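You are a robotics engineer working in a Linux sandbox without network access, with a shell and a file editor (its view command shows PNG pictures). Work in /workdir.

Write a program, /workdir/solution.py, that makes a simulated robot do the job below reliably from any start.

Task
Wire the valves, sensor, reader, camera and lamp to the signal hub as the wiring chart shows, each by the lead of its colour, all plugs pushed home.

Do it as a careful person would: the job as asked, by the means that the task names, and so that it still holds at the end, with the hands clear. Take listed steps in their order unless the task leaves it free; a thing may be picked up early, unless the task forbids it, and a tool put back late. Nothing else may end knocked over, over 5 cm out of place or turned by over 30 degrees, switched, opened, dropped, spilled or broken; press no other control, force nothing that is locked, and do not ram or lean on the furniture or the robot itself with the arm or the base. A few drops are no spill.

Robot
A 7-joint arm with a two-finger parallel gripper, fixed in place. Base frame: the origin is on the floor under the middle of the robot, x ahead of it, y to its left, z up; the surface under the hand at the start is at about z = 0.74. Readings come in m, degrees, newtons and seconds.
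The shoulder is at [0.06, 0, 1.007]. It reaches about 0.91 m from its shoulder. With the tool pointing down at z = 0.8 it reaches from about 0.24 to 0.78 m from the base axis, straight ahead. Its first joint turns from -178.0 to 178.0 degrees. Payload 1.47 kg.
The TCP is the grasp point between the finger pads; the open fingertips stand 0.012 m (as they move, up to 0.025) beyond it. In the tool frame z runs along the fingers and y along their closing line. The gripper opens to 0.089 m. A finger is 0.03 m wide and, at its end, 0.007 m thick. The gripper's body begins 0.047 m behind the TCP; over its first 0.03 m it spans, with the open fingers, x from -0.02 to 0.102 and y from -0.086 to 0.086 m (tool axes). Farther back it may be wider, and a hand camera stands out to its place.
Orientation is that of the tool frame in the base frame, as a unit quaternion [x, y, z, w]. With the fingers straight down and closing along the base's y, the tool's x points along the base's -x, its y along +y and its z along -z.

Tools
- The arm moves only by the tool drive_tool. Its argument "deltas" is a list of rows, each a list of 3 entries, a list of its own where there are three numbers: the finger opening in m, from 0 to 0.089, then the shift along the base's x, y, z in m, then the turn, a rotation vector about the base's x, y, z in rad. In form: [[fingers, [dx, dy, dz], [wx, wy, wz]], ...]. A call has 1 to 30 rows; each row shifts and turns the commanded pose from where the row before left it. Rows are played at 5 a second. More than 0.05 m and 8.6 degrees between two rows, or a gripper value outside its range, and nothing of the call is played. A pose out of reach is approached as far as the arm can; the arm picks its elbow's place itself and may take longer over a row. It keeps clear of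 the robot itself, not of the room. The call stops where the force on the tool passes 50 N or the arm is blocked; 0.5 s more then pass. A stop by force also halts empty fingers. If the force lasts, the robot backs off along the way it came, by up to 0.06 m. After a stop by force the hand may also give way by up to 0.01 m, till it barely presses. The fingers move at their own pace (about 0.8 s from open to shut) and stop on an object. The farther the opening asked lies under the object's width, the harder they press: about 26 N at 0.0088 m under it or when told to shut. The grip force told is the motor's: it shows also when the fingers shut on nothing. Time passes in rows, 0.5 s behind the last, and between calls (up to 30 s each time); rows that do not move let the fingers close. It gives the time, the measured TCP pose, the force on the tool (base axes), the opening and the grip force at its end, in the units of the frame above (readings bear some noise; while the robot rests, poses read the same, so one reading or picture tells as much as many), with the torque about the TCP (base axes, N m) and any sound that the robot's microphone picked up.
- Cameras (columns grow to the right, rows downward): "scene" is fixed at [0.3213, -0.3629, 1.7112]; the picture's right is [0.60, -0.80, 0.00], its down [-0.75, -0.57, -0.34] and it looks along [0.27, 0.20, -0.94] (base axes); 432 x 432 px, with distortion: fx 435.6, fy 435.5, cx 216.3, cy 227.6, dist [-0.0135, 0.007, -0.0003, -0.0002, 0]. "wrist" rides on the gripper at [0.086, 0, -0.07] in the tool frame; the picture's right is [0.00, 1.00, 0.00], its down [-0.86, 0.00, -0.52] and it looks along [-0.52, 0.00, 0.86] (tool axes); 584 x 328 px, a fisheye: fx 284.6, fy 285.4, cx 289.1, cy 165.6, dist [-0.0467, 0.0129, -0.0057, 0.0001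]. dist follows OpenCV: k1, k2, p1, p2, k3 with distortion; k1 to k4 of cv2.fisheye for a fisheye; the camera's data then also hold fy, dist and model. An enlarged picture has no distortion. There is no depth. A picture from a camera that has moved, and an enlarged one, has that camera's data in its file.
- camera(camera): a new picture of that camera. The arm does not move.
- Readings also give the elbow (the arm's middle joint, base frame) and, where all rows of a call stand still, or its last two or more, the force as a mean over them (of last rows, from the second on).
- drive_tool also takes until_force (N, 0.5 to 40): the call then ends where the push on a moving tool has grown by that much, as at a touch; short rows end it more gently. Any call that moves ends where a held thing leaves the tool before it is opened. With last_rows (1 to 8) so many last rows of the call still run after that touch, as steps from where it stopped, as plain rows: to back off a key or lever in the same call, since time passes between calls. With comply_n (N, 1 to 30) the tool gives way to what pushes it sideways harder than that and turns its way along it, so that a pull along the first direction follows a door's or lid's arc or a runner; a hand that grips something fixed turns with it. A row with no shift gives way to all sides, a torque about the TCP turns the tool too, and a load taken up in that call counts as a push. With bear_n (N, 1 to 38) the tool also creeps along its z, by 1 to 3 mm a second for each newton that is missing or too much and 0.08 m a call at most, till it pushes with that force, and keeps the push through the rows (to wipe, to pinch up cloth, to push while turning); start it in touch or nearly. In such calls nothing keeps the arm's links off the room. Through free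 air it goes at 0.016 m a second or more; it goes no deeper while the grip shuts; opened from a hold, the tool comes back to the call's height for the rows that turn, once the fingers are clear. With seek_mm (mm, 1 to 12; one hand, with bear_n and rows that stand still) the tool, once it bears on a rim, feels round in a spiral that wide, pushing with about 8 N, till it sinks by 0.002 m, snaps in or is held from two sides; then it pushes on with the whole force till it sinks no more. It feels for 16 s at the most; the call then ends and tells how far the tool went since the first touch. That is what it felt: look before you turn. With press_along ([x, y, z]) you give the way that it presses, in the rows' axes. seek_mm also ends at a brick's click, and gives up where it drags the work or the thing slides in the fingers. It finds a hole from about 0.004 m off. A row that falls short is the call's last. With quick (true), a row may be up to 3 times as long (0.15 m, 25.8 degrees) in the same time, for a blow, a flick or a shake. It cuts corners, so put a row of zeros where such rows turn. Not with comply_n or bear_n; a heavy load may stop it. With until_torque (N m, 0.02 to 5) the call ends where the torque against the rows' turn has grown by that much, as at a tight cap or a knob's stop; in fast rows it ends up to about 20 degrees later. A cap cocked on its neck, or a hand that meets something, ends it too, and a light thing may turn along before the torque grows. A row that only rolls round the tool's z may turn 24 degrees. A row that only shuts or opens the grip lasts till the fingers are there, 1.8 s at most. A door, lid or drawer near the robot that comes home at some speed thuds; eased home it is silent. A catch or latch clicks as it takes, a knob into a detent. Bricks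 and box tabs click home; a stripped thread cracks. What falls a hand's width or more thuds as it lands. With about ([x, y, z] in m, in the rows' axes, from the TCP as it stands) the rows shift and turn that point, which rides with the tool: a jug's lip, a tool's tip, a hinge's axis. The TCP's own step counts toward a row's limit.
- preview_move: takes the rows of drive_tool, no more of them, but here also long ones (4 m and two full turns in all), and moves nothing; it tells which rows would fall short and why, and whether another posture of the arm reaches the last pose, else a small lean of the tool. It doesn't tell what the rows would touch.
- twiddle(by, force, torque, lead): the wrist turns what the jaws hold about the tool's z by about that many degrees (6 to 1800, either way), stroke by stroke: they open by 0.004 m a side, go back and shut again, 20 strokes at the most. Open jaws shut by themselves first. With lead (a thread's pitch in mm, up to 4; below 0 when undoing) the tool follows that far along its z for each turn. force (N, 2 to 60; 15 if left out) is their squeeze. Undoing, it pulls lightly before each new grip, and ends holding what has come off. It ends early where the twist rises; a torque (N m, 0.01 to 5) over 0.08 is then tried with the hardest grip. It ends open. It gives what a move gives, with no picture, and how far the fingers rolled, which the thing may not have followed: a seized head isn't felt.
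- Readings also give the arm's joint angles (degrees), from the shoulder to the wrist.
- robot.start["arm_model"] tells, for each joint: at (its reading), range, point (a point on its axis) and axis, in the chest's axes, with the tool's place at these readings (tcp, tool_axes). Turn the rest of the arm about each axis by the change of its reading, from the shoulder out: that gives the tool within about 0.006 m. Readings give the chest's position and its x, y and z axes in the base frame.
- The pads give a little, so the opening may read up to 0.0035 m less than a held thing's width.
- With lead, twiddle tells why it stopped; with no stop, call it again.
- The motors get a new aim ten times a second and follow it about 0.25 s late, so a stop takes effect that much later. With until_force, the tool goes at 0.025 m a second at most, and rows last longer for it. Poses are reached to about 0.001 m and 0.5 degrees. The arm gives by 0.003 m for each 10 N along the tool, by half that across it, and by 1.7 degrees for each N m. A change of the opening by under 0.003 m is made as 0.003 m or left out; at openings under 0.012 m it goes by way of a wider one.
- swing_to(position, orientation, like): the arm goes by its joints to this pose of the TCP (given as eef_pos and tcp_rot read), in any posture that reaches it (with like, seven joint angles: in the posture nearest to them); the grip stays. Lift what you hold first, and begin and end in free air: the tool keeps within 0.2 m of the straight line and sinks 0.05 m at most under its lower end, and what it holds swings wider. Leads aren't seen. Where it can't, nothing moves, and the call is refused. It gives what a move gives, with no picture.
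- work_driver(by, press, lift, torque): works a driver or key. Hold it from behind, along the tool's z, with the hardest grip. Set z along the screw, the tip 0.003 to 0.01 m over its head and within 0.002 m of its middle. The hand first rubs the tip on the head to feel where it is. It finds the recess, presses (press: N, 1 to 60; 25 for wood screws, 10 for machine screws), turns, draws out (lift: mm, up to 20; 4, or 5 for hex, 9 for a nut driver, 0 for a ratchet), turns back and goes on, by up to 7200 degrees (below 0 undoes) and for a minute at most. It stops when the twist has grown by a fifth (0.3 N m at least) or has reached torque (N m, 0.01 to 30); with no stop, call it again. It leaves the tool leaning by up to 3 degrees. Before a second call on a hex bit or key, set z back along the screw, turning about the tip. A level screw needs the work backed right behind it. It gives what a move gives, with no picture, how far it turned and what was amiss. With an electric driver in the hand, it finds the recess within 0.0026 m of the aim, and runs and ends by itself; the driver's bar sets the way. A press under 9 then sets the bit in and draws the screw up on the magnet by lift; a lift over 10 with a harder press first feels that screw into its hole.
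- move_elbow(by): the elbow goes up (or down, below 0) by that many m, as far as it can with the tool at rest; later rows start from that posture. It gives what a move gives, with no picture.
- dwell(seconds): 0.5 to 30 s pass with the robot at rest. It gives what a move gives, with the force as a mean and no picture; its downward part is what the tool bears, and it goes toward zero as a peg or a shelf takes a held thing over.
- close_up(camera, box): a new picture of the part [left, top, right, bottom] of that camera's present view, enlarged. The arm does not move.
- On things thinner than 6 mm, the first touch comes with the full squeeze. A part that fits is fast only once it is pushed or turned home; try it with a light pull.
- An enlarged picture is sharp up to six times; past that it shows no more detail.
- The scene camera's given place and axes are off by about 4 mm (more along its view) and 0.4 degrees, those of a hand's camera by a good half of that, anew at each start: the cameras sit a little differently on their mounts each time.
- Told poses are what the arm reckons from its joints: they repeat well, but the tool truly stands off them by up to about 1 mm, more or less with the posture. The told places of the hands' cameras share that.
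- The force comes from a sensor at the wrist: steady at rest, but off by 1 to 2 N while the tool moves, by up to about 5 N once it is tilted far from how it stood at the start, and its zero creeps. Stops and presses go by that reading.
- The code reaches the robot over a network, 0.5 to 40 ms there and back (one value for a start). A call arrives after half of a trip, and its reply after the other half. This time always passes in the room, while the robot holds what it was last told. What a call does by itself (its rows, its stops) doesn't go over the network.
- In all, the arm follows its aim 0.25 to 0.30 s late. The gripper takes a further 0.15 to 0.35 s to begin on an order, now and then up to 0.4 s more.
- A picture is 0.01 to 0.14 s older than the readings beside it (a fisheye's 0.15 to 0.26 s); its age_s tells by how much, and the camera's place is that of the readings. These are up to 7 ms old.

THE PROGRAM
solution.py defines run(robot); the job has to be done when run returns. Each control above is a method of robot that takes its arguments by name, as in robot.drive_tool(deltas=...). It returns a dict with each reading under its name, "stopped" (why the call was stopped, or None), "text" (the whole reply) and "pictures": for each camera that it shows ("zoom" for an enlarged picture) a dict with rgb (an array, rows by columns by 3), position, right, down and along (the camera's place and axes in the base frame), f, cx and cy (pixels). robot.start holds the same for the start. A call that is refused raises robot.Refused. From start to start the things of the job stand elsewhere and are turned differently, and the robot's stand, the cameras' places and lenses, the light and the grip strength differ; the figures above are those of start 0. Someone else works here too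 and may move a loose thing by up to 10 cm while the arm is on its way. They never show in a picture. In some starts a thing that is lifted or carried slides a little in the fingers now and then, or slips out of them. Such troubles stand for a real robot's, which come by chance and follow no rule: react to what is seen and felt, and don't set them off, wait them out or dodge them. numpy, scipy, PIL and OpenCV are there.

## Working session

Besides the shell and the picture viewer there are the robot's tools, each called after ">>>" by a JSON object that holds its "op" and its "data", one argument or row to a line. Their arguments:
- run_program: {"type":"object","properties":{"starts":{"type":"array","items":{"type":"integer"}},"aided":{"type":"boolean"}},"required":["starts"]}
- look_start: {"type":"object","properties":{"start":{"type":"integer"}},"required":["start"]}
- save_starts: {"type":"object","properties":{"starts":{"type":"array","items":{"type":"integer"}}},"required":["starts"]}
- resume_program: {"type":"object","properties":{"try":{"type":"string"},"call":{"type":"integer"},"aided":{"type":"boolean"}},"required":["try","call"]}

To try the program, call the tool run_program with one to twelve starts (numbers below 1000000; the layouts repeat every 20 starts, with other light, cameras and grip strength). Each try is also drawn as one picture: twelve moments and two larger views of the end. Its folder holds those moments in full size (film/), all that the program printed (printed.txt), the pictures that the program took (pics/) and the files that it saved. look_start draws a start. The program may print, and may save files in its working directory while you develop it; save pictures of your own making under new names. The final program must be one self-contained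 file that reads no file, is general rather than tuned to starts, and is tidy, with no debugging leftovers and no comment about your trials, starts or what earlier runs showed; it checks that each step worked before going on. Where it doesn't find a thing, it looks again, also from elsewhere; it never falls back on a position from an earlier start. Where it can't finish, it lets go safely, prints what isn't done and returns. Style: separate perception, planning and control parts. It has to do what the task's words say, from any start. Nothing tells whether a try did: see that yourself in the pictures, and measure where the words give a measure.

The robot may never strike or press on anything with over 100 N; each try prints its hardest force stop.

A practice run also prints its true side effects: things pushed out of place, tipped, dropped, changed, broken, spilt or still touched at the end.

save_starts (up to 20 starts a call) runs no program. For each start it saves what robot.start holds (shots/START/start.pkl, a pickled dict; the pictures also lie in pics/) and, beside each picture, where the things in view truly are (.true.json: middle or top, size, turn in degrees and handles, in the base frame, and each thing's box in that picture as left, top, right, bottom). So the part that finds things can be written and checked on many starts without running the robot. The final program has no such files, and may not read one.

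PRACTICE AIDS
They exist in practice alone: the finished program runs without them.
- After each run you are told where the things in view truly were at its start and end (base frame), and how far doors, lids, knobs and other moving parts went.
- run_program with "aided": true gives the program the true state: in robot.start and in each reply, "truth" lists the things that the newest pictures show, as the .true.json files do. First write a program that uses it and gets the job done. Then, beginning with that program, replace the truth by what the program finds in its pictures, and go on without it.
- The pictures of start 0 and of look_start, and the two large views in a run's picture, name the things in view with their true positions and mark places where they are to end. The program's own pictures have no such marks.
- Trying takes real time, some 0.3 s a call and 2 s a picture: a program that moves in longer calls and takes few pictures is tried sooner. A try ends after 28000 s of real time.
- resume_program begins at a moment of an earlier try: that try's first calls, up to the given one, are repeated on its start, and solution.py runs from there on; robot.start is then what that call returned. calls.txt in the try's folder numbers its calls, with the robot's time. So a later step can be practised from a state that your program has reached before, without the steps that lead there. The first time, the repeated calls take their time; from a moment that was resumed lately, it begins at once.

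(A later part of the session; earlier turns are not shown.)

```bash
cd /workdir; cat src/70_job.py; cat dev/tail.py; cat build.sh
```

```text
# ======================================================================================
# The job
# ======================================================================================

PUSH_FORCES = (22.0, 32.0)
CARRY_HEIGHT = 0.068
EASY_GRIP = 0.9
HOME_GAP = 0.002


def survey(hand, offset):
    """Find the sockets, calibrate the camera on them and read the chart. Gives the rail and the leads.
    offset shifts the places from which it looks."""
    hand.opening, hand.mount_error, hand.balance = WIDE_OPEN, np.zeros(6), np.ones(3)
    for across in (-0.04, 0.12, -0.16):
        hand.travel(hand.viewpoint((0.70, across + offset, TABLE_GUESS + SOCKET_HEIGHT), 0.34, 25, 0))
        face = find_hub(hand.look())
        if face is not None:
            break
    else:
        raise Trouble("the hub was not found")

    def look_at(place, span, lean, yaw, radius):
        point = apply(face, place)
        hand.travel(hand.viewpoint(point + [0.0, offset, 0.0], span, lean, yaw_of(face) + yaw, rise=6.0))
        return hand.look_closely(point, radius)

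    chart = look_at((0.14, 0.0, 0.15), 0.46, 45, 0, 0.23)
    views = [look_at((0.0, across, 0.0), span, lean, yaw, 0.15) for across, span, lean, yaw in (
        (0.0, 0.32, 44, 0), (0.0, 0.22, 28, 0), (0.0, 0.30, 3, 0), (0.0, 0.27, 28, -32), (0.23, 0.25, 33, 0),
        (-0.23, 0.25, 33, 0), (0.0, 0.27, 28, 35))]
    _, face, places, _ = calibrate(views, face, HUB_PLACES)
    face = face @ shift(y=places.mean())
    places = list(places - places.mean())
    for pose, _ in itertools.chain(*(scan_face(view, face) for view in views)):
        place = (invert(face) @ pose)[1, 3]
        if np.abs(np.subtract(places, place)).min() > 0.02:
            places.append(place)
    hand.mount_error, face, places, kinds = calibrate(views, face, places)
    hand.balance = white_balance(views[1], face)
    sockets = [Socket(face @ shift(y=place), kind) for place, kind in zip(places, kinds)]
    rail = Rail(face, sockets[:len(HUB_PLACES)], [socket for socket in sockets[len(HUB_PLACES):] if socket.kind])
    for number, socket in enumerate(rail.hub, 1):
        socket.name = f"hub {number}"
    chart.pose = chart.told @ nudge(hand.mount_error)
    chart.rgb *= hand.balance
    rows = read_chart(chart, rail)
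    if len(rows) != len(rail.hub) or len(rows) > len(rail.devices):
        raise Trouble("the chart's rows and the devices' sockets do not tally")
    leads = match_chart(rows, rail, views)
    rail.devices = [socket for socket in rail.devices if any(socket in lead.sockets for lead in leads)]
    return rail, leads


class Wiring:
    """Plugs the leads in, one end after the other."""

    def __init__(self, hand, rail, leads):
        self.hand, self.rail, self.leads = hand, rail, leads

    # ---- looking ----

    def look_down(self, point):
        """The wide picture of the table around a point, from as steeply above as the arm can."""
        point = (min(point[0], self.rail.pose[0, 3] - 0.05), point[1], self.rail.table)
        self.hand.opening = 0.03
        self.hand.travel(self.hand.viewpoint(point, 0.27, least_lean(point), bearing(point), rise=12.0))
        return TableMap(self.hand.look(), self.rail)

    def loose_plugs(self, table_map, lead, least_score):
        """The plugs of a lead that a map shows, but for those that are in a socket."""
        seated = [table_map.pose_at(table_map.cells(socket.pose[:3, 3]), 0.0) for socket in lead.sockets if socket.filled]
        return [pose for score, pose in table_map.find_plugs(lead.colour, lead.kind.width)
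                if score > least_score and all(distance(pose, other) > 0.02 for other in seated)][:len(lead.open_sockets)]

    def scan_table(self):
        for across in (-0.24, 0.0, 0.22):
            table_map = self.look_down(apply(self.rail.pose, (-0.11, across, 0.0)))
            for lead in self.leads:
                lead.last_seen = max(lead.last_seen, self.loose_plugs(table_map, lead, 0.72), key=len)

    def find(self, lead):
        """Look for the lead's loose plugs, first where they were last seen. Gives the map that shows them."""
        places = lead.last_seen or [socket.pose @ shift(-0.1) for socket in lead.sockets]
        middle = np.mean([pose[:3, 3] for pose in places], axis=0)
        best, best_map = [], None
        for offset in ((-0.02, 0, 0), (0.03, 0.05, 0), (-0.12, -0.05, 0), (-0.05, 0.18, 0), (-0.05, -0.18, 0)):
            table_map = self.look_down(middle + offset)
            found = self.loose_plugs(table_map, lead, 0.55)
            if len(found) > len(best):
                best, best_map = found, table_map
            if len(best) == len(lead.open_sockets):
                break
        lead.last_seen = best
        if not best:
            raise Trouble(f"no loose {lead.colour} plug was found")
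        return best_map

    def inspect(self, lead, plug, socket, table_map):
        """Look at a lying plug from aside, from above and from behind. Gives its surroundings."""
        hand, rail = self.hand, self.rail
        middle, boxes = apply(plug, (-0.03, 0.0, 0.0)), rail_boxes(rail)
        lean = max(least_lean(middle), 12.0)
        behind = frame((0.0, 0.0, 0.07)) @ tool_around(plug, rail.table, 0.02, lean)
        if not in_reach(behind) or clearance(behind, hand.opening, boxes) < 0.005:
            behind = hand.viewpoint(middle, 0.2, lean, bearing(middle), rise=6.0)
        posture = choose_posture([behind, socket.pose @ leaning(lean)], hand.posture)
        hand.take_posture(posture if room_to_turn(posture, [behind]) > 0 else choose_posture([behind], hand.posture))
        beside = middle - [0.0, np.copysign(0.1, middle[1]), 0.0]
        views = []
        for tool in (hand.viewpoint(beside, 0.22, lean, bearing(beside), rise=12.0),
                     hand.viewpoint(middle, 0.25, least_lean(middle), bearing(middle), rise=14.0), behind):
            hand.travel(tool)
            views.append(hand.look_closely(middle, 0.065))
        plug, _ = fit_lying_plug(views[1:2], plug, lead, rail.table)
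        plug, share = fit_lying_plug(views, plug, lead, rail.table)
        if share < 0.45:
            raise Trouble(f"the {lead.colour} plug is not where it seemed to be")
        for other in self.leads:
            for pose in self.loose_plugs(table_map, other, 0.65):
                if distance(pose, plug) < 0.06:
                    pose = fit_lying_plug(views[1:2], pose, other, rail.table)[0]
                if other is not lead or distance(pose, plug) > 0.012:
                    boxes += plug_boxes(pose, other.kind.width)
        return Surroundings(plug, lead, rail, boxes, [TableMap(view, rail) for view in views])

    def plug_at(self, lead, socket):
        """The pose of the lead's plug in a socket, or None where none shows there."""
        hand = self.hand
        hand.travel(frame((-0.01, 0.0, 0.065)) @ tool_around(socket.pose, 0.0, 0.02, BEST_LEAN))
        view = hand.look_closely(apply(socket.pose, (-0.02, 0.0, 0.0)), 0.04)
        plug, share = fit_seated_plug(view, socket.pose, lead)
        return plug if share > 0.5 else None

    # ---- handling a plug ----

    def take(self, lead, plug, grip):
        """Shut the fingers on a plug. Gives its pose in the tool's frame."""
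        hand = self.hand
        hand.opening = grip.opening
        hand.move(grip.tool @ shift(z=-0.065), grip.tool @ shift(z=-0.05), stride=0.02, rest=0)
        hand.feel(grip.tool @ shift(z=-0.022), force=4.0)
        if not hand.feel(frame(grip.tool[:3, 3], hand.pose[:3, :3]), force=3.0, stride=0.003):
            if (invert(grip.tool) @ hand.pose)[2, 3] < -0.005:
                raise Trouble(f"a finger came down on something beside the {lead.colour} plug")
            hand.move(hand.pose @ shift(z=-0.0012))
        hand.set_fingers(SHUT)
        slack = 0.0015 if grip.thickness == lead.kind.width else 0.004
        if abs(hand.width - grip.thickness) > slack:
            raise Trouble(f"the fingers did not shut on the {lead.colour} plug alone")
        held = invert(hand.pose) @ plug
        return shift(held[0, 3], 0.0, held[2, 3]) @ turn("y", np.degrees(np.arctan2(-held[2, 0], held[0, 0])))

    def lead_along(self, held, path, force=6.0):
        """Take the held plug through poses in the rail's frame, stopping if its cord holds it back."""
        if not self.hand.feel(*[self.rail.pose @ pose @ invert(held) for pose in path], force=force, stride=0.02):
            raise Trouble("the plug was lost or held back on its way")

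    def place_of(self, held):
        return invert(self.rail.pose) @ self.hand.pose @ held

    def lay(self, held, spot, height):
        """Carry the held plug at a height over the table to a spot, and lower it there."""
        here, there = self.place_of(held), invert(self.rail.pose) @ spot
        up = height - SOCKET_HEIGHT
        self.lead_along(held, [level((min(here[0, 3], -0.04), here[1, 3], up), yaw_of(here)),
                               level((*there[:2, 3], up), yaw_of(there))])
        self.hand.feel(spot @ invert(held), force=3.0)

    def let_go(self):
        hand = self.hand
        if hand.opening == SHUT:
            hand.set_fingers(hand.width + RELEASE_GAP)
        hand.move(hand.pose @ shift(z=-0.06), stride=0.02)

    def tow(self, around, grip, table_map):
        """Draw a plug out from where it is hemmed in and lay it in the open."""
        hand, lead = self.hand, around.lead
        hand.take_posture(choose_posture([grip.tool], hand.posture))
        spot = plan_spot(around, grip, table_map, hand.posture)
        lead.tows += 1
        lead.missed_grips = 0
        try:
            held = self.take(lead, around.plug, grip)
            here = self.place_of(held)
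            back = 0.04 * (abs(yaw_of(here)) < 75)
            self.lead_along(held, [here @ shift(z=0.006), here @ shift(-back, 0.0, 0.008)])
            self.lay(held, spot, 0.035)
        finally:
            self.let_go()

    # ---- plugging in ----

    def carry(self, lead, held, socket):
        """Bring the held plug over the other plugs to its socket."""
        here, up = self.place_of(held), CARRY_HEIGHT - SOCKET_HEIGHT
        before, along = -lead.kind.tip - 0.021, self.rail.along(socket.pose)
        back = min(here[0, 3], before - 0.01)
        self.lead_along(held, [level((back, here[1, 3], up), yaw_of(here)), shift(back, along, up), shift(before, along, up)])

    def aim(self, lead, held, socket):
        """From just before and below the socket, measure the plug in the fingers and the mouth in one picture."""
        hand = self.hand
        self.lead_along(held, [shift(-lead.kind.tip - 0.021, self.rail.along(socket.pose), -0.009)])
        hand.drive([STILL])
        view = hand.look_closely(apply(hand.pose @ held, (-0.008, 0.0, 0.004)), 0.038)
        plug, share = fit_held_plug(view, hand.pose @ held, lead)
        if share < 0.25 or abs(hand.width - lead.kind.width) > 0.002:
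            raise Trouble(f"the {lead.colour} plug does not sit well in the fingers")
        mouth = measure_mouth(view, socket.pose, 0.004)
        return invert(hand.pose) @ plug, socket.pose if mouth is None else mouth[0]

    def push_home(self, lead, held, mouth, search):
        """Push the held plug into a mouth, feeling round for it by search. True where it went all the way."""
        hand, tip, inward = self.hand, lead.kind.tip, mouth[:3, 0]
        hand.move(mouth @ shift(-tip - 0.013) @ invert(held), stride=0.01)
        for gap in (0.008, 0.003):
            hand.slide(held @ shift(tip), mouth @ shift(-gap))
        free = hand.force
        for force in PUSH_FORCES:
            feeling = {"seek_mm": round(1000 * search)} if search and force == PUSH_FORCES[0] else {}
            hand.drive([STILL] * (2 if feeling else 12), bear_n=force, press_along=list(inward), **feeling)
            snapped, gap = hand.snapped, -(invert(mouth) @ hand.pose @ held)[0, 3]
            if snapped or gap > tip - 0.003:
                break
        self.ease_off(free, inward)
        return snapped or gap < 0.0005

    def ease_off(self, free, inward):
        """Give way until the arm presses only lightly, so that it does not spring when it lets go."""
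        for _ in range(5):
            load = self.hand.force - free + 1.5 * inward
            if np.linalg.norm(load) < 3.0:
                return
            self.hand.drive([(0.00028 * load, np.zeros(3)), STILL, STILL])

    def withdraw(self, lead, held):
        here = self.place_of(held)
        self.lead_along(held, [shift(min(-lead.kind.tip - 0.008 - here[0, 3], 0.0)) @ here], force=20.0)

    def insert(self, lead, held, socket):
        for search in (0.0, 0.003, 0.006):
            held, mouth = self.aim(lead, held, socket)
            if self.push_home(lead, held, mouth, search):
                return
            self.withdraw(lead, held)
        raise Trouble(f"the {lead.colour} plug did not go into {socket.name}")

    def plug_in(self, around, grip, socket):
        """Take a loose plug and push it into a socket; where that fails, lay it back."""
        hand, lead = self.hand, around.lead
        hand.take_posture(choose_posture([grip.tool, socket.pose @ invert(around.plug) @ grip.tool], hand.posture))
        held = None
        try:
            held = self.take(lead, around.plug, grip)
            self.carry(lead, held, socket)
            self.insert(lead, held, socket)
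        except Trouble:
            lead.missed_grips += 1
            if held is not None and hand.width > 0.005:
                self.lay(held, around.plug, CARRY_HEIGHT)
            raise
        finally:
            self.let_go()
        lead.last_seen = [pose for pose in lead.last_seen if distance(pose, around.plug) > 0.012]
        lead.tows = lead.missed_grips = 0
        self.check(lead, socket)

    def check(self, lead, socket):
        """See whether a socket's plug is home, and put it in again if it stands out."""
        for _ in range(3):
            plug = self.plug_at(lead, socket)
            socket.filled = plug is not None and (invert(socket.pose) @ plug)[0, 3] > -HOME_GAP
            if socket.filled or plug is None:
                return
            width = lead.kind.width
            try:
                held = self.take(lead, plug, Grip(tool_around(plug, 0.0, 0.021, BEST_LEAN), width + RELEASE_GAP, width, 0.0))
                self.withdraw(lead, held)
                self.insert(lead, held, socket)
            finally:
                self.let_go()

    # ---- the whole ----

    def advance(self, lead):
        """Plug in one more end of a lead, or clear the way for that."""
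        table_map = self.find(lead)
        options = []
        for rank, (plug, socket) in enumerate(pairings(lead, self.rail)):
            around = self.inspect(lead, plug, socket, table_map)
            grip = plan_grip(around, socket)
            if grip is not None:
                cost = grip.cost + 0.3 * rank + 0.4 * lead.missed_grips
                options.append((cost, functools.partial(self.plug_in, around, grip, socket)))
                if cost < EASY_GRIP:
                    break
            grip = plan_tow(around)
            if grip is not None:
                options.append((grip.cost + EASY_GRIP + 0.4 * lead.tows, functools.partial(self.tow, around, grip, table_map)))
        if not options:
            raise Trouble(f"there is no room to take a {lead.colour} plug")
        min(options, key=lambda option: option[0])[1]()

    def run(self):
        attempt(self.scan_table)
        order = plan_order(self.leads, self.rail)
        for _ in range(3):
            for lead in order:
                for _ in range(7):
                    if lead.open_sockets:
                        attempt(self.advance, lead)
            sockets = [(lead, socket) for lead in order for socket in lead.sockets]
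            for lead, socket in sorted(sockets, key=lambda pair: self.rail.along(pair[1].pose)):
                attempt(self.check, lead, socket)
            if not any(lead.open_sockets for lead in order):
                return


def attempt(step, *arguments):
    """Do a step. Gives its result, or None after telling what went wrong."""
    try:
        return step(*arguments)
    except Trouble as trouble:
        print(f"Setback: {trouble}.")
        return None


def run(robot):
    hand = Hand(robot)
    found = next(filter(None, (attempt(survey, hand, offset) for offset in (0.0, 0.03, -0.03, 0.06))), None)
    if found is None:
        print("Not done: the sockets and the chart could not be made out, so nothing is wired.")
    else:
        rail, leads = found
        Wiring(hand, rail, leads).run()
        missing = [f"the {lead.colour} plug into {socket.name}" for lead in leads for socket in lead.open_sockets]
        print(f"Not done: {', '.join(missing)}." if missing else "All plugs are home.")
    attempt(hand.retire)


# ---- development logging ----
import pickle as _pickle, time as _time, traceback as _tb
np.set_printoptions(precision=3, suppress=True, linewidth=200)
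_T0 = _time.time(); _N = [0]; _PIC = [0]; _COL = [None]
def _show(p):
    e = Rotation.from_matrix(p[:3, :3]).as_euler('ZYX', degrees=True)
    return f'({p[0,3]*1e3:.1f},{p[1,3]*1e3:.1f},{p[2,3]*1e3:.1f} y{e[0]:.1f} p{e[1]:.1f} r{e[2]:.1f})'
def _fmt(x):
    if isinstance(x, np.ndarray) and x.shape == (4, 4): return _show(x)
    if isinstance(x, Grip): return f'Grip({_show(x.tool @ invert(leaning(0)))} o{x.opening*1e3:.1f} t{x.thickness*1e3:.1f} c{x.cost:.2f})'
    if isinstance(x, Surroundings): return f'{x.lead.colour}@{_show(x.plug)}'
    if isinstance(x, Lead): return x.colour
    if isinstance(x, Socket): return x.name
    if isinstance(x, (list, tuple)): return '[' + ', '.join(_fmt(y) for y in x[:6]) + (f' ..{len(x)}' if len(x) > 6 else '') + ']'
    if isinstance(x, (float, np.floating)): return f'{x:.4f}'
    if isinstance(x, np.ndarray) and x.size > 20: return f'<{x.shape}>'
    if isinstance(x, (str, int, bool, np.bool_, np.ndarray, type(None))): return str(x)
    if isinstance(x, View): return f'pic{getattr(x, "n", "?")}'
    return type(x).__name__
class _Robot:
    def __init__(s, r): s.r = r; s.start = r.start; s.Refused = r.Refused
    def __getattr__(s, name):
        def call(**kw):
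            t = _time.time(); rep = getattr(s.r, name)(**kw); _N[0] += 1
            opts = {k: v for k, v in kw.items() if k not in ('deltas', 'press_along', 'orientation', 'camera')}
            line = f'    #{_N[0]} {name} {len(kw.get("deltas", ""))} {opts} {_time.time() - t:.1f}s'
            if 'eef_pos' in rep:
                T = frame(rep['eef_pos'], Rotation.from_quat(rep['tcp_rot']).as_matrix())
                line += f' t={rep.get("time_s")} {_show(T @ invert(leaning(0)))} F{np.array(rep.get("mean force", rep["force"]))} o{rep["opening"]*1e3:.1f} j{np.round(rep["joint angles"]).astype(int)}'
            known = ('time_s', 'eef_pos', 'tcp_rot', 'force', 'mean force', 'moment', 'opening', 'grip_force', 'joint angles', 'elbow', 'chest', 'joints allow')
            if not rep.get('pictures'): line += ' ' + ' | '.join(l for l in rep['text'].split('\n') if not l.startswith(known))
            if rep.get('stopped'): line += ' STOPPED ' + str(rep['stopped'])
            for c, p in (rep.get('pictures') or {}).items():
                p = dict(p); _PIC[0] = _N[0]; cv2.imwrite(f'p{_N[0]:04d}.png', p.pop('rgb')[..., ::-1]); _pickle.dump(p, open(f'p{_N[0]:04d}.pkl', 'wb'))
            if rep.get('pictures') and 'truth' in rep:
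                _pickle.dump(rep['truth'], open(f't{_N[0]:04d}.pkl', 'wb'))
                if _COL[0]: line += ' TRUE ' + ' '.join(f"({t['centre'][0]*1e3:.0f},{t['centre'][1]*1e3:.0f},{t['centre'][2]*1e3:.0f} y{t.get('yaw',-90)+90:.0f} t{t.get('tilt')})" for t in rep['truth'] if t['name'] == _COL[0] + ' plug')
            print(line, flush=True)
            return rep
        return call
_view_of = Hand.view_of
def _vo(self, reply):
    v = _view_of(self, reply); v.n = _PIC[0]; return v
Hand.view_of = _vo
_DEPTH = [0]
def _trace(owner, name, enter=False, quiet=False):
    f = owner.get(name) if isinstance(owner, dict) else getattr(owner, name, None)
    if f is None: return
    def g(*a, **k):
        if enter and len(a) > 1 and isinstance(a[1], Lead): _COL[0] = a[1].colour
        if enter: print(f'> {name} {_fmt(a[1:])} [{_time.time() - _T0:.0f}s]', flush=True)
        t = _time.process_time(); _DEPTH[0] += quiet
        try: r = f(*a, **k)
        finally: _DEPTH[0] -= quiet
        if not _DEPTH[0] and (r is not None or not enter): print(f'  {name}{"" if enter else _fmt(a)[:170]} = {_fmt(r)} cpu{_time.process_time() - t:.1f}', flush=True)
        return r
    if isinstance(owner, dict): owner[name] = g
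    else: setattr(owner, name, g)
for _n in ('find_hub', 'calibrate', 'read_chart', 'plan_grip', 'plan_tow', 'plan_spot', 'plan_order', 'match_chart', 'pairings'): _trace(globals(), _n)
for _n in ('best_fit', 'fit_lying_plug'): _trace(globals(), _n)
for _n, _f in list(vars(Wiring).items()):
    if callable(_f) and not _n.startswith('_') and _n not in ('look_down', 'loose_plugs', 'place_of', 'lead_along', 'ease_off'): _trace(Wiring, _n, enter=True)
_survey = survey
def survey(hand, offset):
    r = _survey(hand, offset); rail, leads = r
    print('SURVEY', _show(rail.pose), hand.mount_error * 1e3, hand.balance, [(l.colour, [(s.name, round(rail.along(s.pose), 4)) for s in l.sockets], PLUG_KINDS.index(l.kind)) for l in leads])
    _pickle.dump(dict(face=rail.pose, mount=hand.mount_error, balance=hand.balance, hand_mount=hand.mount, hub=[(s.pose, PLUG_KINDS.index(s.kind)) for s in rail.hub], dev=[(s.pose, PLUG_KINDS.index(s.kind)) for s in rail.devices],
                      leads=[(l.colour, [rail.sockets.index(s) for s in l.sockets]) for l in leads]), open('survey.pkl', 'wb'))
    return r
_find_plugs = TableMap.find_plugs
def _fp(self, colour, width):
    r = _find_plugs(self, colour, width)
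    if colour == _COL[0]: print('  find_plugs', colour, _fmt(r))
    return r
TableMap.find_plugs = _fp
_run = run
def run(robot):
    try: _run(_Robot(robot))
    except Exception: _tb.print_exc(file=__import__('sys').stdout)
    print('\n' * 40 + 'END', round(_time.time() - _T0), 's real')
#!/bin/bash
cd /workdir; cat src/*.py > solution.py
if [ "$1" != final ]; then cat dev/tail.py >> solution.py; fi
if [ -n "$2" ]; then cat "$2" >> solution.py; fi
python -c "import ast;ast.parse(open('solution.py').read())" && wc -l solution.py
```

```bash
cd /workdir; cat src/20_rail.py src/30_chart.py; cat dev/lib.py dev/over.py dev/pics.py dev/part.sh dev/sub.py; ls runs shots | head -80
```

```text
# ======================================================================================
# Perception: the sockets and the camera's mount
# ======================================================================================

def spot_contrast(grey, reach_across, reach_up):
    """How much darker each pixel is than the darkest place on a ring around it (a logarithm)."""
    grey = np.log(grey + 8.0)
    ring = [np.roll(grey, (round(j * reach_up), round(i * reach_across)), (0, 1))
            for i, j in itertools.product((-1, -0.5, 0, 0.5, 1), repeat=2) if max(abs(i), abs(j)) == 1]
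    return np.min(ring, axis=0) - grey


def find_hub(view):
    """The rough frame of the hub: an even row of dark spots at the height of the sockets."""
    step = 0.001
    across, ahead = np.arange(0.45, -0.45, -step), np.arange(0.6, 0.12, -step)
    heading = np.degrees(np.arctan2(view.pose[1, 2], view.pose[0, 2]))
    plane = level([*view.pose[:2, 3], TABLE_GUESS + SOCKET_HEIGHT], heading)
    rgb, seen = view.resample(plane @ turn("y", 90), across, ahead)
    contrast = spot_contrast(blur(rgb.mean(-1), 1.0), 11, 10) * seen
    contrast = np.clip(cv2.dilate(contrast, np.ones((3, 5), np.uint8)), -0.6, 0.6)
    best_score, best = 0.22, None
    for yaw in np.arange(-15, 15.1, 1.0):
        offsets = apply(turn("z", yaw), np.outer(HUB_PLACES / step, [0, 1, 0]))
        spots = np.array([np.roll(contrast, (round(x), round(y)), (0, 1)) for x, y, _ in offsets])
        score = (spots.mean(0) + spots.min(0)) / 2
        if score.max() > best_score:
            row, column = ndimage.center_of_mass(largest_blob(score > 0.9 * score.max()))
            best_score, best = score.max(), plane @ level((ahead[0] - row * step, across[0] - column * step, 0), yaw)
    return best


def largest_blob(mask):
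    labels, _ = ndimage.label(mask)
    return labels == 1 + np.argmax(np.bincount(labels.ravel())[1:])


def measure_mouth(view, guess, slack=0.004):
    """The pose and size of the dark mouth of a socket, in the plane of the guess, or None."""
    step = 0.00015
    across, up = np.arange(0.009 + slack, -0.009 - slack, -step), np.arange(0.0065 + slack, -0.0065 - slack, -step)
    rgb, seen = view.resample(guess, across, up)
    if not seen.all() or view.detail(guess, 0.005, 0.005) < 1000:
        return None
    grey = blur(rgb.mean(-1), 1.0)
    pale = np.percentile(grey[np.abs(up) < 0.007][:, np.abs(across) < 0.009], 85)
    for share in (0.60, 0.68, 0.50):
        labels, _ = ndimage.label(grey < share * pale)
        rim = set(np.concatenate([labels[0], labels[-1], labels[:, 0], labels[:, -1]]))
        for index in np.argsort(-np.bincount(labels.ravel()))[:6]:
            if index == 0 or index in rim:
                continue
            blob = ndimage.binary_fill_holes(labels == index)
            rows, columns = np.nonzero(blob)
            size = np.array([np.ptp(columns) + 1, np.ptp(rows) + 1]) * step
            place = np.array([across[0] - columns.mean() * step, up[0] - rows.mean() * step])
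            solid = blob.sum() * step ** 2 / size.prod() > 0.68
            if solid and (np.abs(place) < slack).all() and misfit(size, kind_of(size)) < 0.002:
                return guess @ shift(0.0, *place), size
    return None


def misfit(size, kind):
    return float(np.linalg.norm(np.subtract(size, kind.mouth)))


def kind_of(size):
    return min(PLUG_KINDS, key=lambda kind: misfit(size, kind))


def scan_face(view, face, span=0.22):
    """The mouths that a view shows along the line of sockets, as (pose, size)."""
    step = 0.0005
    middle = (invert(face) @ view.pose)[1, 3]
    across, up = np.arange(middle + span, middle - span, -step), np.arange(0.012, -0.012, -step)
    rgb, seen = view.resample(face, across, up)
    contrast = spot_contrast(blur(rgb.mean(-1), 1.2), 20, 13) * seen
    score = contrast[np.abs(up) < 0.003].max(0)
    labels, count = ndimage.label(score > 0.25)
    places = ndimage.mean(across, labels, range(1, count + 1))
    mouths = [measure_mouth(view, face @ shift(y=place), 0.005) for place in places]
    return [mouth for mouth in mouths if mouth is not None]


def adjust_bundle(views, sightings, face, places):
    """The camera's mount error, the face's frame and the sockets' places along it that explain
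    the sightings (view number, socket number, pixel) best. Each view's told pose may be a little off."""
    count = len(places)

    def unpack(values):
        ahead, up, yaw = values[6:9]
        moved = face @ nudge([ahead, 0, up, 0, 0, yaw])
        return values[:6], moved, values[9:9 + count], values[9 + count:].reshape(-1, 6)

    def residuals(values):
        mount, moved, along, slips = unpack(values)
        points = apply(moved, np.outer(along, [0, 1, 0]))
        pixels = [view.project(points, view.told @ nudge(mount + slip)) for view, slip in zip(views, slips)]
        misses = [(pixels[i][j] - pixel) / 0.2 for i, j, pixel in sightings]
        return np.concatenate([*misses, (slips / np.repeat([0.0003, 0.0006], 3)).ravel(),
                               mount / np.repeat([0.004, 0.008], 3), (along - places) / 0.05])

    start = np.concatenate([np.zeros(9), places, np.zeros(6 * len(views))])
    result = least_squares(residuals, start, x_scale=0.001, loss="soft_l1", f_scale=2.0, max_nfev=40)
    return unpack(result.x)[:3]


def calibrate(views, face, places):
    """Measure the mouths near their places in all views, and correct the views, the face and the places.
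    Gives the mount error, the face, the places and the kinds of the sockets."""
    for slack in (0.008, 0.003):
        sightings, sizes = [], [[] for _ in places]
        for (i, view), (j, place) in itertools.product(enumerate(views), enumerate(places)):
            mouth = measure_mouth(view, face @ shift(y=place), slack)
            if mouth is not None:
                sightings.append((i, j, view.project(mouth[0][:3, 3])))
                sizes[j].append((view.detail(mouth[0], 0.005, 0.005), tuple(mouth[1])))
        if len({i for i, _, _ in sightings}) < 4:
            raise Trouble("too few pictures show the sockets")
        mount, face, places = adjust_bundle(views, sightings, face, np.array(places))
        for view in views:
            view.pose = view.told @ nudge(mount)
    kinds = [kind_of(max(seen)[1]) if seen else None for seen in sizes]
    return mount, face, places, kinds


def white_balance(view, face):
    """Gains that make the pale band around the hub's sockets neutral."""
    rgb, _ = view.resample(face, np.arange(-2, 3) * HUB_PITCH, np.linspace(-0.005, 0.005, 9))
    band = np.median(rgb.reshape(-1, 3), axis=0)
    return band.mean() / band


# ======================================================================================
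# Perception: the chart
# ======================================================================================

CHART_STEP = 0.0006
CHART_LEAN = 20.0
LABEL_STEP = 0.0004


def read_chart(view, rail):
    """The chart's rows as (colour, pictures of the words on the left, picture of the number on the right)."""
    plane = rail.pose @ shift(0.09, 0.0, 0.04) @ turn("y", CHART_LEAN)
    rgb, seen = view.resample(plane, np.arange(0.23, -0.23, -CHART_STEP), np.arange(0.28, -0.04, -CHART_STEP))
    paper = cv2.morphologyEx(blur(rgb.mean(-1), 1.0), cv2.MORPH_CLOSE, np.ones((41, 41), np.uint8))
    ink = np.clip(1 - rgb.min(-1) / (paper + 1), 0, 1) * seen
    labels, _ = ndimage.label(ink > 0.42)
    marks = [(columns.start, columns.stop, rows.start, rows.stop) for rows, columns in ndimage.find_objects(labels)]
    solid = cv2.morphologyEx(np.uint8(labels > 0), cv2.MORPH_OPEN, disc(0.008 / CHART_STEP))
    hues = hue_likeness(rgb)
    rows = []
    for left, right, top, bottom in sorted(marks, key=lambda mark: mark[2]):
        blocks, count = ndimage.label(solid[top:bottom, left:right])
        if count != 2 or not 0.08 < (right - left) * CHART_STEP < 0.22 or (bottom - top) * CHART_STEP > 0.035:
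            continue
        shares = {name: hues[name][top:bottom, left:right][blocks > 0].mean() for name in HUES}
        colour = max(shares, key=shares.get) if max(shares.values()) > 0.4 else "black"
        middle = top + np.nonzero(blocks)[0].mean()
        letters = [mark for mark in marks
                   if mark[2] < middle < mark[3] and 0.007 < (mark[3] - mark[2]) * CHART_STEP < 0.028]
        device = words_beside(letters, left, -1)
        hub = words_beside(letters, right, 1)
        if device and len(hub) == 2:
            rows.append((colour, [cut_out(ink, word) for word in device], cut_out(ink, hub[-1])))
    return rows


def words_beside(letters, edge, direction):
    """The boxes of the words that run on from a column, to the left (-1) or to the right (1)."""
    near, far = (0, 1) if direction > 0 else (1, 0)
    words = []
    for letter in sorted(letters, key=lambda mark: direction * mark[near]):
        gap, height = direction * (letter[near] - edge), letter[3] - letter[2]
        if direction * (letter[far] - edge) <= 0:
            continue
        if words and gap > 1.2 * height:
            break
        if not words or gap > 0.36 * height:
            words.append([])
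        words[-1].append(letter)
        edge = letter[far]
    return [(min(m[0] for m in word), max(m[1] for m in word), min(m[2] for m in word), max(m[3] for m in word))
            for word in words]


def cut_out(ink, box, margin=2):
    return ink[max(box[2] - margin, 0):box[3] + margin, max(box[0] - margin, 0):box[1] + margin]


def label_above(views, socket):
    """The lettering above a socket, from the view that shows it best."""
    view = max(views, key=lambda view: view.detail(socket.pose @ shift(z=0.024), 0.045, 0.017))
    rgb, _ = view.resample(socket.pose, np.arange(0.056, -0.056, -LABEL_STEP), np.arange(0.041, 0.007, -LABEL_STEP))
    return rgb.mean(-1)


def word_match(word, label, reach):
    """How well a word of the chart shows in a label, at most reach from its middle, light or dark."""
    best = 0.0
    for height, squeeze in itertools.product(np.arange(0.008, 0.0145, 0.0008), np.arange(0.76, 1.3, 0.04)):
        rows = round(height / LABEL_STEP)
        columns = round(rows * squeeze * word.shape[1] / word.shape[0])
        if columns < label.shape[1]:
            pattern = cv2.resize(word, (columns, rows), interpolation=cv2.INTER_AREA)
            match = np.abs(cv2.matchTemplate(label, pattern, cv2.TM_CCOEFF_NORMED))
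            offsets = np.abs(np.arange(match.shape[1]) - (match.shape[1] - 1) / 2) * LABEL_STEP
            best = max(best, match[:, offsets <= reach].max())
    return best


def match_chart(rows, rail, views):
    """The leads: each row's words and number are looked up in the lettering above the sockets."""
    labels = {socket: label_above(views, socket) for socket in rail.sockets}
    names = np.array([[np.mean([word_match(word, labels[socket], 0.026) for word in words])
                       for socket in rail.devices] for _, words, _ in rows])
    numbers = np.array([[word_match(number, labels[socket], 0.005) for socket in rail.hub] for _, _, number in rows])
    (_, devices), (_, ports) = (linear_sum_assignment(match, maximize=True) for match in (names, numbers))
    leads = []
    for i, (colour, _, _) in enumerate(rows):
        device, port = rail.devices[devices[i]], rail.hub[ports[i]]
        if min(names[i, devices[i]], numbers[i, ports[i]]) < 0.45 or device.kind != port.kind:
            raise Trouble(f"the chart's {colour} row matches no pair of sockets")
        device.name = f"the {colour} lead's device"
        leads.append(Lead(colour, sorted([device, port], key=lambda socket: -rail.along(socket.pose))))
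    return leads


import sys,time,pickle,glob,json
exec(''.join(open(f).read() for f in sorted(glob.glob('/workdir/src/[0-8]*.py'))))
np.set_printoptions(precision=3, suppress=True, linewidth=180)
from geo import sheet
def P(p): return list(pickle.load(open(p,'rb'))['pictures'].values())[0]
def show(p):
    e=Rotation.from_matrix(p[:3,:3]).as_euler('ZYX',degrees=True); return f'({p[0,3]*1e3:.1f},{p[1,3]*1e3:.1f},{p[2,3]*1e3:.1f} y{e[0]:.1f} p{e[1]:.1f} r{e[2]:.1f})'
OFF=[.1,.06,.02,-.02,-.06,-.1]; DEV=[.297,.253,.178,-.17,-.238,-.306]
def mkrail(y,x=.709,yaw=0):
    f=level((x,y,.78),yaw); return Rail(f,[Socket(f@shift(y=o),PLUG_KINDS[0]) for o in OFF],[Socket(f@shift(y=o),PLUG_KINDS[0]) for o in DEV])
W=dict(red=.015,yellow=.015,green=.015,blue=.015,purple=.019,black=.019)
def draw(view,poses,im=None):
    im=np.clip(view.rgb,0,255).astype(np.uint8) if im is None else im
    for pose,w in poses:
        pts,_=outline(view,pose,w)
        for u in view.project(apply(pose,pts)): cv2.circle(im,(int(u[0]*16),int(u[1]*16)),12,(255,0,255),-1,cv2.LINE_AA,4)
    return im
def PV(d,n,m=np.zeros(6),b=np.ones(3)):
    p=pickle.load(open(f'{d}/p{n:04d}.pkl','rb')); p['rgb']=cv2.imread(f'{d}/p{n:04d}.png')[...,::-1]; return View(p,m,b)
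def load_survey(d):
    s=pickle.load(open(d+'/survey.pkl','rb')); rail=Rail(s['face'],[Socket(p,PLUG_KINDS[k],f'hub {i+1}') for i,(p,k) in enumerate(s['hub'])],[Socket(p,PLUG_KINDS[k]) for p,k in s['dev']])
    leads={c:Lead(c,[rail.sockets[i] for i in ii]) for c,ii in s['leads']}
    return rail,leads,(lambda n: PV(d,n,s['mount'],s['balance'])),s
import sys,re
for d in sys.argv[1:]:
    print('=====',d); out=''; n=0
    for l in open(f'/workdir/runs/{d}/printed.txt'):
        l=l.rstrip()
        m=re.match(r'    #(\d+)',l)
        if m:
            n=int(m[1])
            if 'heard:' in l: out+=' <'+l.split('heard: ')[1].split('|')[0].split('STOPPED')[0].strip()+'>'
            if 'swing_to' in l: out+=' ~'
            if 'STOPPED' in l and "until_force': 3" not in l: out+=' STOP['+l.split('STOPPED ')[1][:24]+']'
            continue
        if l.startswith('> advance'): print(out); out=f"#{n} {l.split('[')[1][:-2]} {l.split('[')[-1][:-1]}"
        elif l.startswith('  plan_grip') or l.startswith('  plan_tow'):
            m=re.search(r'@\((\d+)\.\d,(-?\d+)\.\d,(\d+)\.\d y(-?\d+)',l); c=re.search(r't([\d.]+) c([\d.]+)\)',l)
            out+=(f' [{m[1]},{m[2]},{m[3]} y{m[4]}] g' if 'plan_grip' in l else ' t')+(c[2] if c else '-')
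        elif l.startswith('> tow'): out+=' TOW'
        elif l.startswith('> plug_in'): out+=' IN:'+('dev' if 'device' in l else re.search(r'hub \d',l)[0])
        elif l.startswith('> push_home'): out+=' push'
        elif l.startswith('> reseat'): out+=' RESEAT'
        elif l.startswith('  push_home = False'): out+='X'
        elif l.startswith('Setback'): out+=' !'+l[9:70].replace('the ','')
        elif l.startswith(('Not done','All plugs','END','Traceback')): print(out); out=l
    print(out)
import sys,cv2,numpy as np
# pics.py size cols run:n,n,n run:n ...
S,C=int(sys.argv[1]),int(sys.argv[2]); ims=[]
for a in sys.argv[3:]:
    r,ns=a.split(':')
    for n in ns.split(','):
        im=cv2.imread(f'/workdir/runs/{r}/p{int(n):04d}.png'); im=np.clip(255*(im/255.)**.75,0,255).astype(np.uint8)
        h=im.shape[0]*S//im.shape[1]; im=cv2.resize(im,(S,h),interpolation=cv2.INTER_AREA); im=np.pad(im,((0,S-h),(0,0),(0,0)))
        cv2.putText(im,f'{r[-7:]} {n}',(3,14),0,.45,(255,0,255),1); ims.append(im)
while len(ims)%C: ims.append(ims[0]*0)
cv2.imwrite('/workdir/dev/a.png',np.vstack([np.hstack(ims[i:i+C]) for i in range(0,len(ims),C)]))
#!/bin/bash
# part.sh run from to [width]
awk -v a=$2 -v b=$3 '/^    #[0-9]+ /{n=substr($1,2)+0} n>=a && n<=b' /workdir/runs/$1/printed.txt | sed -e 's/, \[0.00[0-9]0, 0.00[0-9]*, 0.00[0-9]*, [0-9.]*, [0-9.]*, [0-9.]*\].* = / = /' -e 's/ cpu[0-9.]*$//' -e 's/ p-\?0.0 r-\?0.0//g' -e 's/ j\[[^]]*\]//' -e 's/drive_tool //' -e 's/ [0-9.]*s t=[0-9.]*//' -e 's/^    //' -e "s/{} //" | cut -c1-${4:-200}
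def sub(p,*pairs):
    p='/workdir/src/'+p; s=open(p).read()
    for a,b in zip(pairs[::2],pairs[1::2]):
        assert s.count(a)==1,(p,a,s.count(a)); s=s.replace(a,b)
    open(p,'w').write(s)
def between(p,a,b,new):
    p='/workdir/src/'+p; s=open(p).read(); i=s.index(a); j=s.index(b,i) if b else len(s)
    open(p,'w').write(s[:i]+new+s[j:])
runs:
002_start0
003_start0
004_start0
005_start0
006_start0
007_start0
008_start0
009_start0
009_start4
009_start9
010_start1
010_start2
010_start5
011_start0
011_start1
011_start2
011_start5

shots:
0
1
10
11
12
13
14
15
16
17
18
19
2
3
4
5
6
7
8
9
```

View /workdir/start0/pics/000_scene.png

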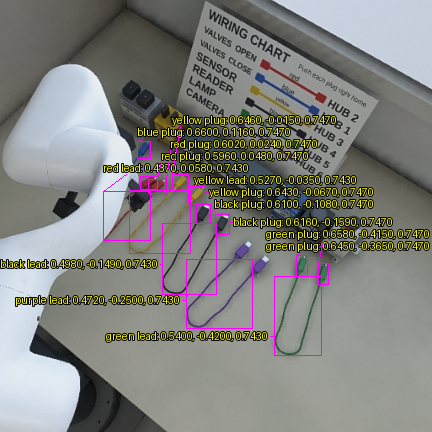

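```bash
cd /workdir; python dev/over.py 011_start0 011_start1 | cut -c1-260; ls runs/011_start1 | grep -v '^[pt][0-9]' ; ls runs/011_start1/film
```

```text
===== 011_start0
 ~ ~ ~
#29 red 144s ~ [610,43,747 y-16] g2.65 t0.25 [617,21,747 y-11] g- t1.50 TOW
#55 red 223s [611,73,747 y0] g0.35 IN:dev push <snap>
#83 red 308s [604,18,747 y-48] g0.35 IN:hub 2 push <snap>
#109 blue 396s [676,118,747 y7] g0.26 IN:hub 1 push <snap>
#139 blue 472s [669,172,747 y23] g1.05 t0.24 IN:dev push <snap>
#166 yellow 549s [659,-15,747 y-3] g2.29 t1.63 [656,-67,747 y-2] g0.46 IN:hub 3 pushX push <snap> STOP[stopped in row 2: it san]
#207 yellow 686s [659,-14,747 y-1] g2.13 t1.61 IN:dev STOP[stopped in row 6: the fo] !plug was lost or held back on its way.
#225 yellow 786s [678,1,747 y17] g2.51 t1.71 TOW ~ !a finger came down on something beside yellow plug.
#239 yellow 854s [677,2,747 y18] g2.33 t1.71 IN:dev !a finger came down on something beside yellow plug.
#251 yellow 901s [678,2,747 y18] g2.45 t1.73 IN:dev !a finger came down on something beside yellow plug.
#263 yellow 945s [678,2,747 y18] g2.47 t1.74 TOW <pop> STOP[stopped in row 3: the fo] !plug was lost or held back on its way.
#278 yellow 1027s [681,2,747 y13] g2.66 t1.76 IN:dev !a finger came down on something beside yellow plug.
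#290 purple 1071s [605,-237,747 y-6] g0.67 IN:hub 6 push <snap>
#316 purple 1169s ~ [607,-316,747 y-51] g- t0.15 TOW
#335 purple 1242s [578,-357,747 y-64] g- t0.23 TOW
#352 purple 1304s [525,-378,747 y-73] g- t0.23 TOW
#369 purple 1347s [444,-400,747 y-94] g- t0.20 TOW
#386 purple 1386s [496,-391,747 y-81] g- t0.25 TOW
#403 purple 1428s [436,-383,747 y-81] g- t0.13 TOW
#420 black 1475s ~ [631,-156,747 y4] g1.46 t0.10 [624,-104,747 y2] g1.69 t0.10 TOW
#445 black 1541s [631,-156,747 y-0] g1.79 t0.10 [624,-104,747 y2] g1.69 t0.10 TOW
#468 black 1607s [632,-157,747 y-0] g1.79 t0.10 [624,-104,747 y1] g1.69 t0.11 IN:dev push <snap>
#502 black 1693s [626,-102,747 y17] g1.50 t0.10 TOW
#519 black 1741s [637,-102,747 y33] g0.63 IN:hub 4 push <snap>
#545 green 1801s [660,-359,747 y14] g0.44 IN:hub 5 push <snap>
#571 green 1880s [673,-419,747 y-42] g1.31 t0.31 TOW
#588 green 1924s ~ [622,-437,747 y-58] g- t0.14 TOW
#607 green 1971s ~ [644,-389,747 y-34] g1.35 t0.18 IN:dev push <snap> <pop> pushX STOP[stopped in row 1: the fo] !plug was lost or held back on its way. ~
#680 red 2139s [683,-26,747 y-12] g2.04 t1.77 IN:hub 2 !a finger came down on something beside red plug.
#692 red 2170s [683,-26,747 y-12] g- t3.00 TOW !fingers did not shut on red plug alone.
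#706 red 2221s [681,-25,748 y-11] g2.02 t1.76 IN:hub 2 !a finger came down on something beside red plug.
#718 red 2256s [681,-25,749 y-11] g2.00 t1.76 IN:hub 2 !a finger came down on something beside red plug.
#730 red 2298s [683,-27,747 y-15] g2.04 t1.76 IN:hub 2 !a finger came down on something beside red plug.
#742 red 2330s [681,-25,749 y-15] g1.85 t1.72 TOW !a finger came down on something beside red plug.
#754 red 2371s [682,-24,749 y-15] g1.82 t1.72 IN:hub 2 !a finger came down on something beside red plug.
#766 blue 2410s [699,-2,762 y-16] g1.92 t1.84 IN:hub 1 push <snap>
#792 yellow 2506s !yellow plug is not where it seemed to be.
#800 yellow 2523s [685,12,747 y17] g- t- !there is no room to take a yellow plug.
#808 yellow 2543s !yellow plug is not where it seemed to be.
#816 yellow 2565s [684,12,748 y17] g- t- !there is no room to take a yellow plug.
#824 yellow 2586s ~ [684,13,747 y17] g- t- !there is no room to take a yellow plug.
#834 yellow 2622s [684,12,747 y17] g- t- !there is no room to take a yellow plug.
#842 yellow 2645s [685,12,747 y17] g- t- !there is no room to take a yellow plug.
#850 purple 2667s [584,-310,747 y-34] g2.59 t1.65 IN:dev !fingers did not shut on purple plug alone.
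#864 purple 2726s [584,-309,747 y-33] g2.59 t1.69 IN:dev pushX push STOP[stopped in row 2: it san]X push STOP[stopped in row 2: it san] <snap> <pop> push <snap> <pop> <pop> ~
#962 red 3090s [674,7,747 y-0] g2.22 t1.71 IN:hub 2 STOP[stopped in row 3: the fo] STOP[stopped in row 2: the fo] !plug was lost or held back on its way.
#979 red 3141s [661,-11,747 y-15] g1.80 t1.70 IN:hub 2 !a finger came down on something beside red plug.
#991 red 3170s [658,-7,748 y-13] g1.84 t1.70 IN:hub 2 !a finger came down on something beside red plug.
#1003 red 3201s [655,-7,748 y-14] g1.78 t1.67 TOW
#1020 red 3263s [627,-35,747 y-17] g0.59 IN:hub 2 push <snap>
#1046 yellow 3348s [698,29,747 y14] g- t1.86 TOW <pop> !a finger came down on something beside yellow plug.
#1058 yellow 3385s [696,32,747 y16] g- t2.00 TOW
#1076 yellow 3467s ~ [690,47,747 y27] g3.11 t1.94 IN:dev !a finger came down on something beside yellow plug.
#1090 yellow 3516s [689,45,749 y26] g2.24 t1.91 IN:dev !a finger came down on something beside yellow plug.
#1102 yellow 3551s [691,45,747 y26] g- t2.02 TOW !a finger came down on something beside yellow plug.
#1114 yellow 3583s [691,46,747 y26] g- t2.00 TOW !a finger came down on something beside yellow plug.
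#1126 yellow 3614s [692,45,747 y26] g- t2.04 TOW !a finger came down on something beside yellow plug. ~
Not done: the blue plug into hub 1, the yellow plug into the yellow lead's device, the black plug into the black lead's device, the green plug into hub 5, the green plug into the green lead's device.
END 3693 s real
===== 011_start1
 ~ ~ ~
#29 red 140s ~ [599,98,747 y10] g0.96 t0.12 [609,48,747 y11] g0.35 IN:hub 2 push <snap>
#66 red 251s !arm could not change its posture: it found no way there; 
#69 red 258s ~ [599,102,747 y30] g1.48 t0.16 TOW
#88 red 324s [616,87,747 y40] g1.22 t0.21 IN:dev push <snap> ~
#116 yellow 422s [685,2,749 y-1] g0.36 IN:dev pushX pushX pushX !yellow plug did not go into yellow lead's device.
#163 yellow 664s [687,0,747 y-6] g0.62 t0.22 [687,-48,747 y-12] g2.26 t1.81 IN:dev !yellow plug does not sit well in fingers.
#189 yellow 802s [689,-1,747 y-9] g0.71 t0.25 [684,-47,747 y-14] g2.15 t1.74 TOW
#212 yellow 913s [642,29,747 y4] g0.47 IN:dev pushX pushX push STOP[stopped in row 2: it san]X !yellow plug did not go into yellow lead's device.
#259 yellow 1190s [643,27,747 y-0] g0.35 IN:dev pushX pushX pushX STOP[stopped in row 1: the fo] !plug was lost or held back on its way.
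#301 yellow 1374s [644,-31,747 y-26] g1.93 t1.64 [695,77,747 y-3] g0.38 t0.10 TOW
#324 yellow 1432s [642,-28,747 y-25] g1.91 t1.62 [647,75,747 y-1] g0.29 IN:dev pushX pushX pushX !yellow plug did not go into yellow lead's device.
#378 blue 1619s [676,151,747 y15] g0.36 IN:hub 1 push <snap>
#404 blue 1684s !blue plug is not where it seemed to be.
#412 blue 1696s ~ [662,204,747 y33] g1.82 t1.60 IN:dev STOP[stopped in row 4: the fo] !plug was lost or held back on its way.
#431 blue 1748s [662,189,747 y41] g0.76 t0.28 IN:dev push <snap>
#457 purple 1820s <pop, pop> [661,-269,747 y-7] g1.22 t0.20 [670,-217,747 y-9] g- t1.70 TOW
#480 purple 1893s [641,-293,747 y-10] g1.32 t0.19 [669,-217,747 y-9] g- t1.70 IN:dev push <snap>
#513 purple 1966s [669,-217,747 y-9] g- t1.70 TOW STOP[stopped in row 3: the he] !fingers did not shut on purple plug alone.
#527 purple 2006s [669,-211,747 y9] g- t1.77 TOW !a finger came down on something beside purple plug.
#539 purple 2037s !purple plug is not where it seemed to be.
#547 purple 2049s !purple plug is not where it seemed to be.
#555 purple 2063s [668,-207,747 y12] g- t1.90 TOW !a finger came down on something beside purple plug.
#567 black 2097s !black plug is not where it seemed to be.
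#575 black 2111s ~ !black plug is not where it seemed to be.
#585 black 2138s !black plug is not where it seemed to be.
#593 black 2155s !black plug is not where it seemed to be.
#601 black 2172s !black plug is not where it seemed to be.
#609 black 2188s !black plug is not where it seemed to be.
#617 black 2211s !black plug is not where it seemed to be.
#625 green 2229s ~ [584,-317,747 y16] g1.91 t1.64 [599,-367,747 y16] g1.11 t0.17 TOW
#650 green 2329s [584,-317,747 y16] g1.93 t1.64 [612,-398,747 y0] g1.10 t0.16 IN:dev push <snap>
#683 green 2450s !green plug is not where it seemed to be.
#691 green 2466s !green plug is not where it seemed to be.
#699 green 2485s !green plug is not where it seemed to be.
#707 green 2503s !green plug is not where it seemed to be.
#715 green 2522s !green plug is not where it seemed to be. ~
#749 red 2601s ~ [599,-138,747 y113] g1.79 t1.70 ~ [603,-246,747 y-119] g0.57 IN:hub 2 push <snap>
#787 red 2773s ~ [518,-29,746 y165] g0.21 IN:dev push <snap> ~
#819 yellow 2926s [634,-22,747 y-23] g0.34 IN:hub 3 push <snap>
#846 yellow 2984s ~ [643,97,747 y38] g2.59 t0.22 TOW
#865 yellow 3050s [648,106,747 y43] g2.21 t0.21 TOW
#882 yellow 3096s [653,100,747 y40] g1.75 t0.14 IN:dev pushX pushX pushX !yellow plug did not go into yellow lead's device.
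#928 yellow 3267s [650,101,747 y42] g0.21 IN:dev pushX push <snap> STOP[stopped in row 2: it san]
#963 purple 3374s [679,-201,747 y24] g1.33 t0.34 IN:hub 6 !a finger came down on something beside purple plug.
#975 purple 3401s [679,-200,747 y24] g1.44 t0.36 IN:hub 6 !a finger came down on something beside purple plug.
#987 purple 3431s [679,-201,747 y24] g1.48 t0.35 IN:hub 6 !a finger came down on something beside purple plug.
#999 purple 3466s [679,-200,747 y24] g1.33 t0.37 TOW !a finger came down on something beside purple plug.
#1011 purple 3506s [679,-201,747 y24] g1.27 t0.37 IN:hub 6 !a finger came down on something beside purple plug.
#1023 purple 3540s [679,-200,747 y24] g1.63 t0.43 IN:hub 6 !a finger came down on something beside purple plug.
#1035 purple 3570s [679,-201,747 y24] g1.33 t0.34 IN:hub 6 !a finger came down on something beside purple plug.
#1047 black 3599s [643,-193,747 y-9] g2.59 t0.75 [653,-177,747 y-18] g1.93 t1.70 TOW
#1074 black 3666s [619,-185,747 y-0] g2.85 t0.58 [635,-171,747 y-21] g- t1.65 TOW
#1097 black 3731s [608,-207,747 y-1] g1.63 t0.11 [619,-167,747 y-17] g0.76 t0.12 IN:hub 4 push <snap>
#1131 black 3825s [616,-217,747 y-22] g0.82 IN:dev push <snap>
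#1159 green 3904s [590,-285,747 y62] g0.43 IN:hub 5 push <snap> ~
#1213 purple 4039s ~ [679,-201,747 y28] g0.43 t0.19 IN:hub 6 push <snap> ~
All plugs are home.
END 4187 s real
calls.txt
film
film.png
pics
printed.txt
solution.py
survey.pkl
00_0s.png
01_74s.png
02_148s.png
03_219s.png
04_350s.png
05_553s.png
06_849s.png
07_1112s.png
08_1374s.png
09_1610s.png
10_1981s.png
11_2319s.png
```

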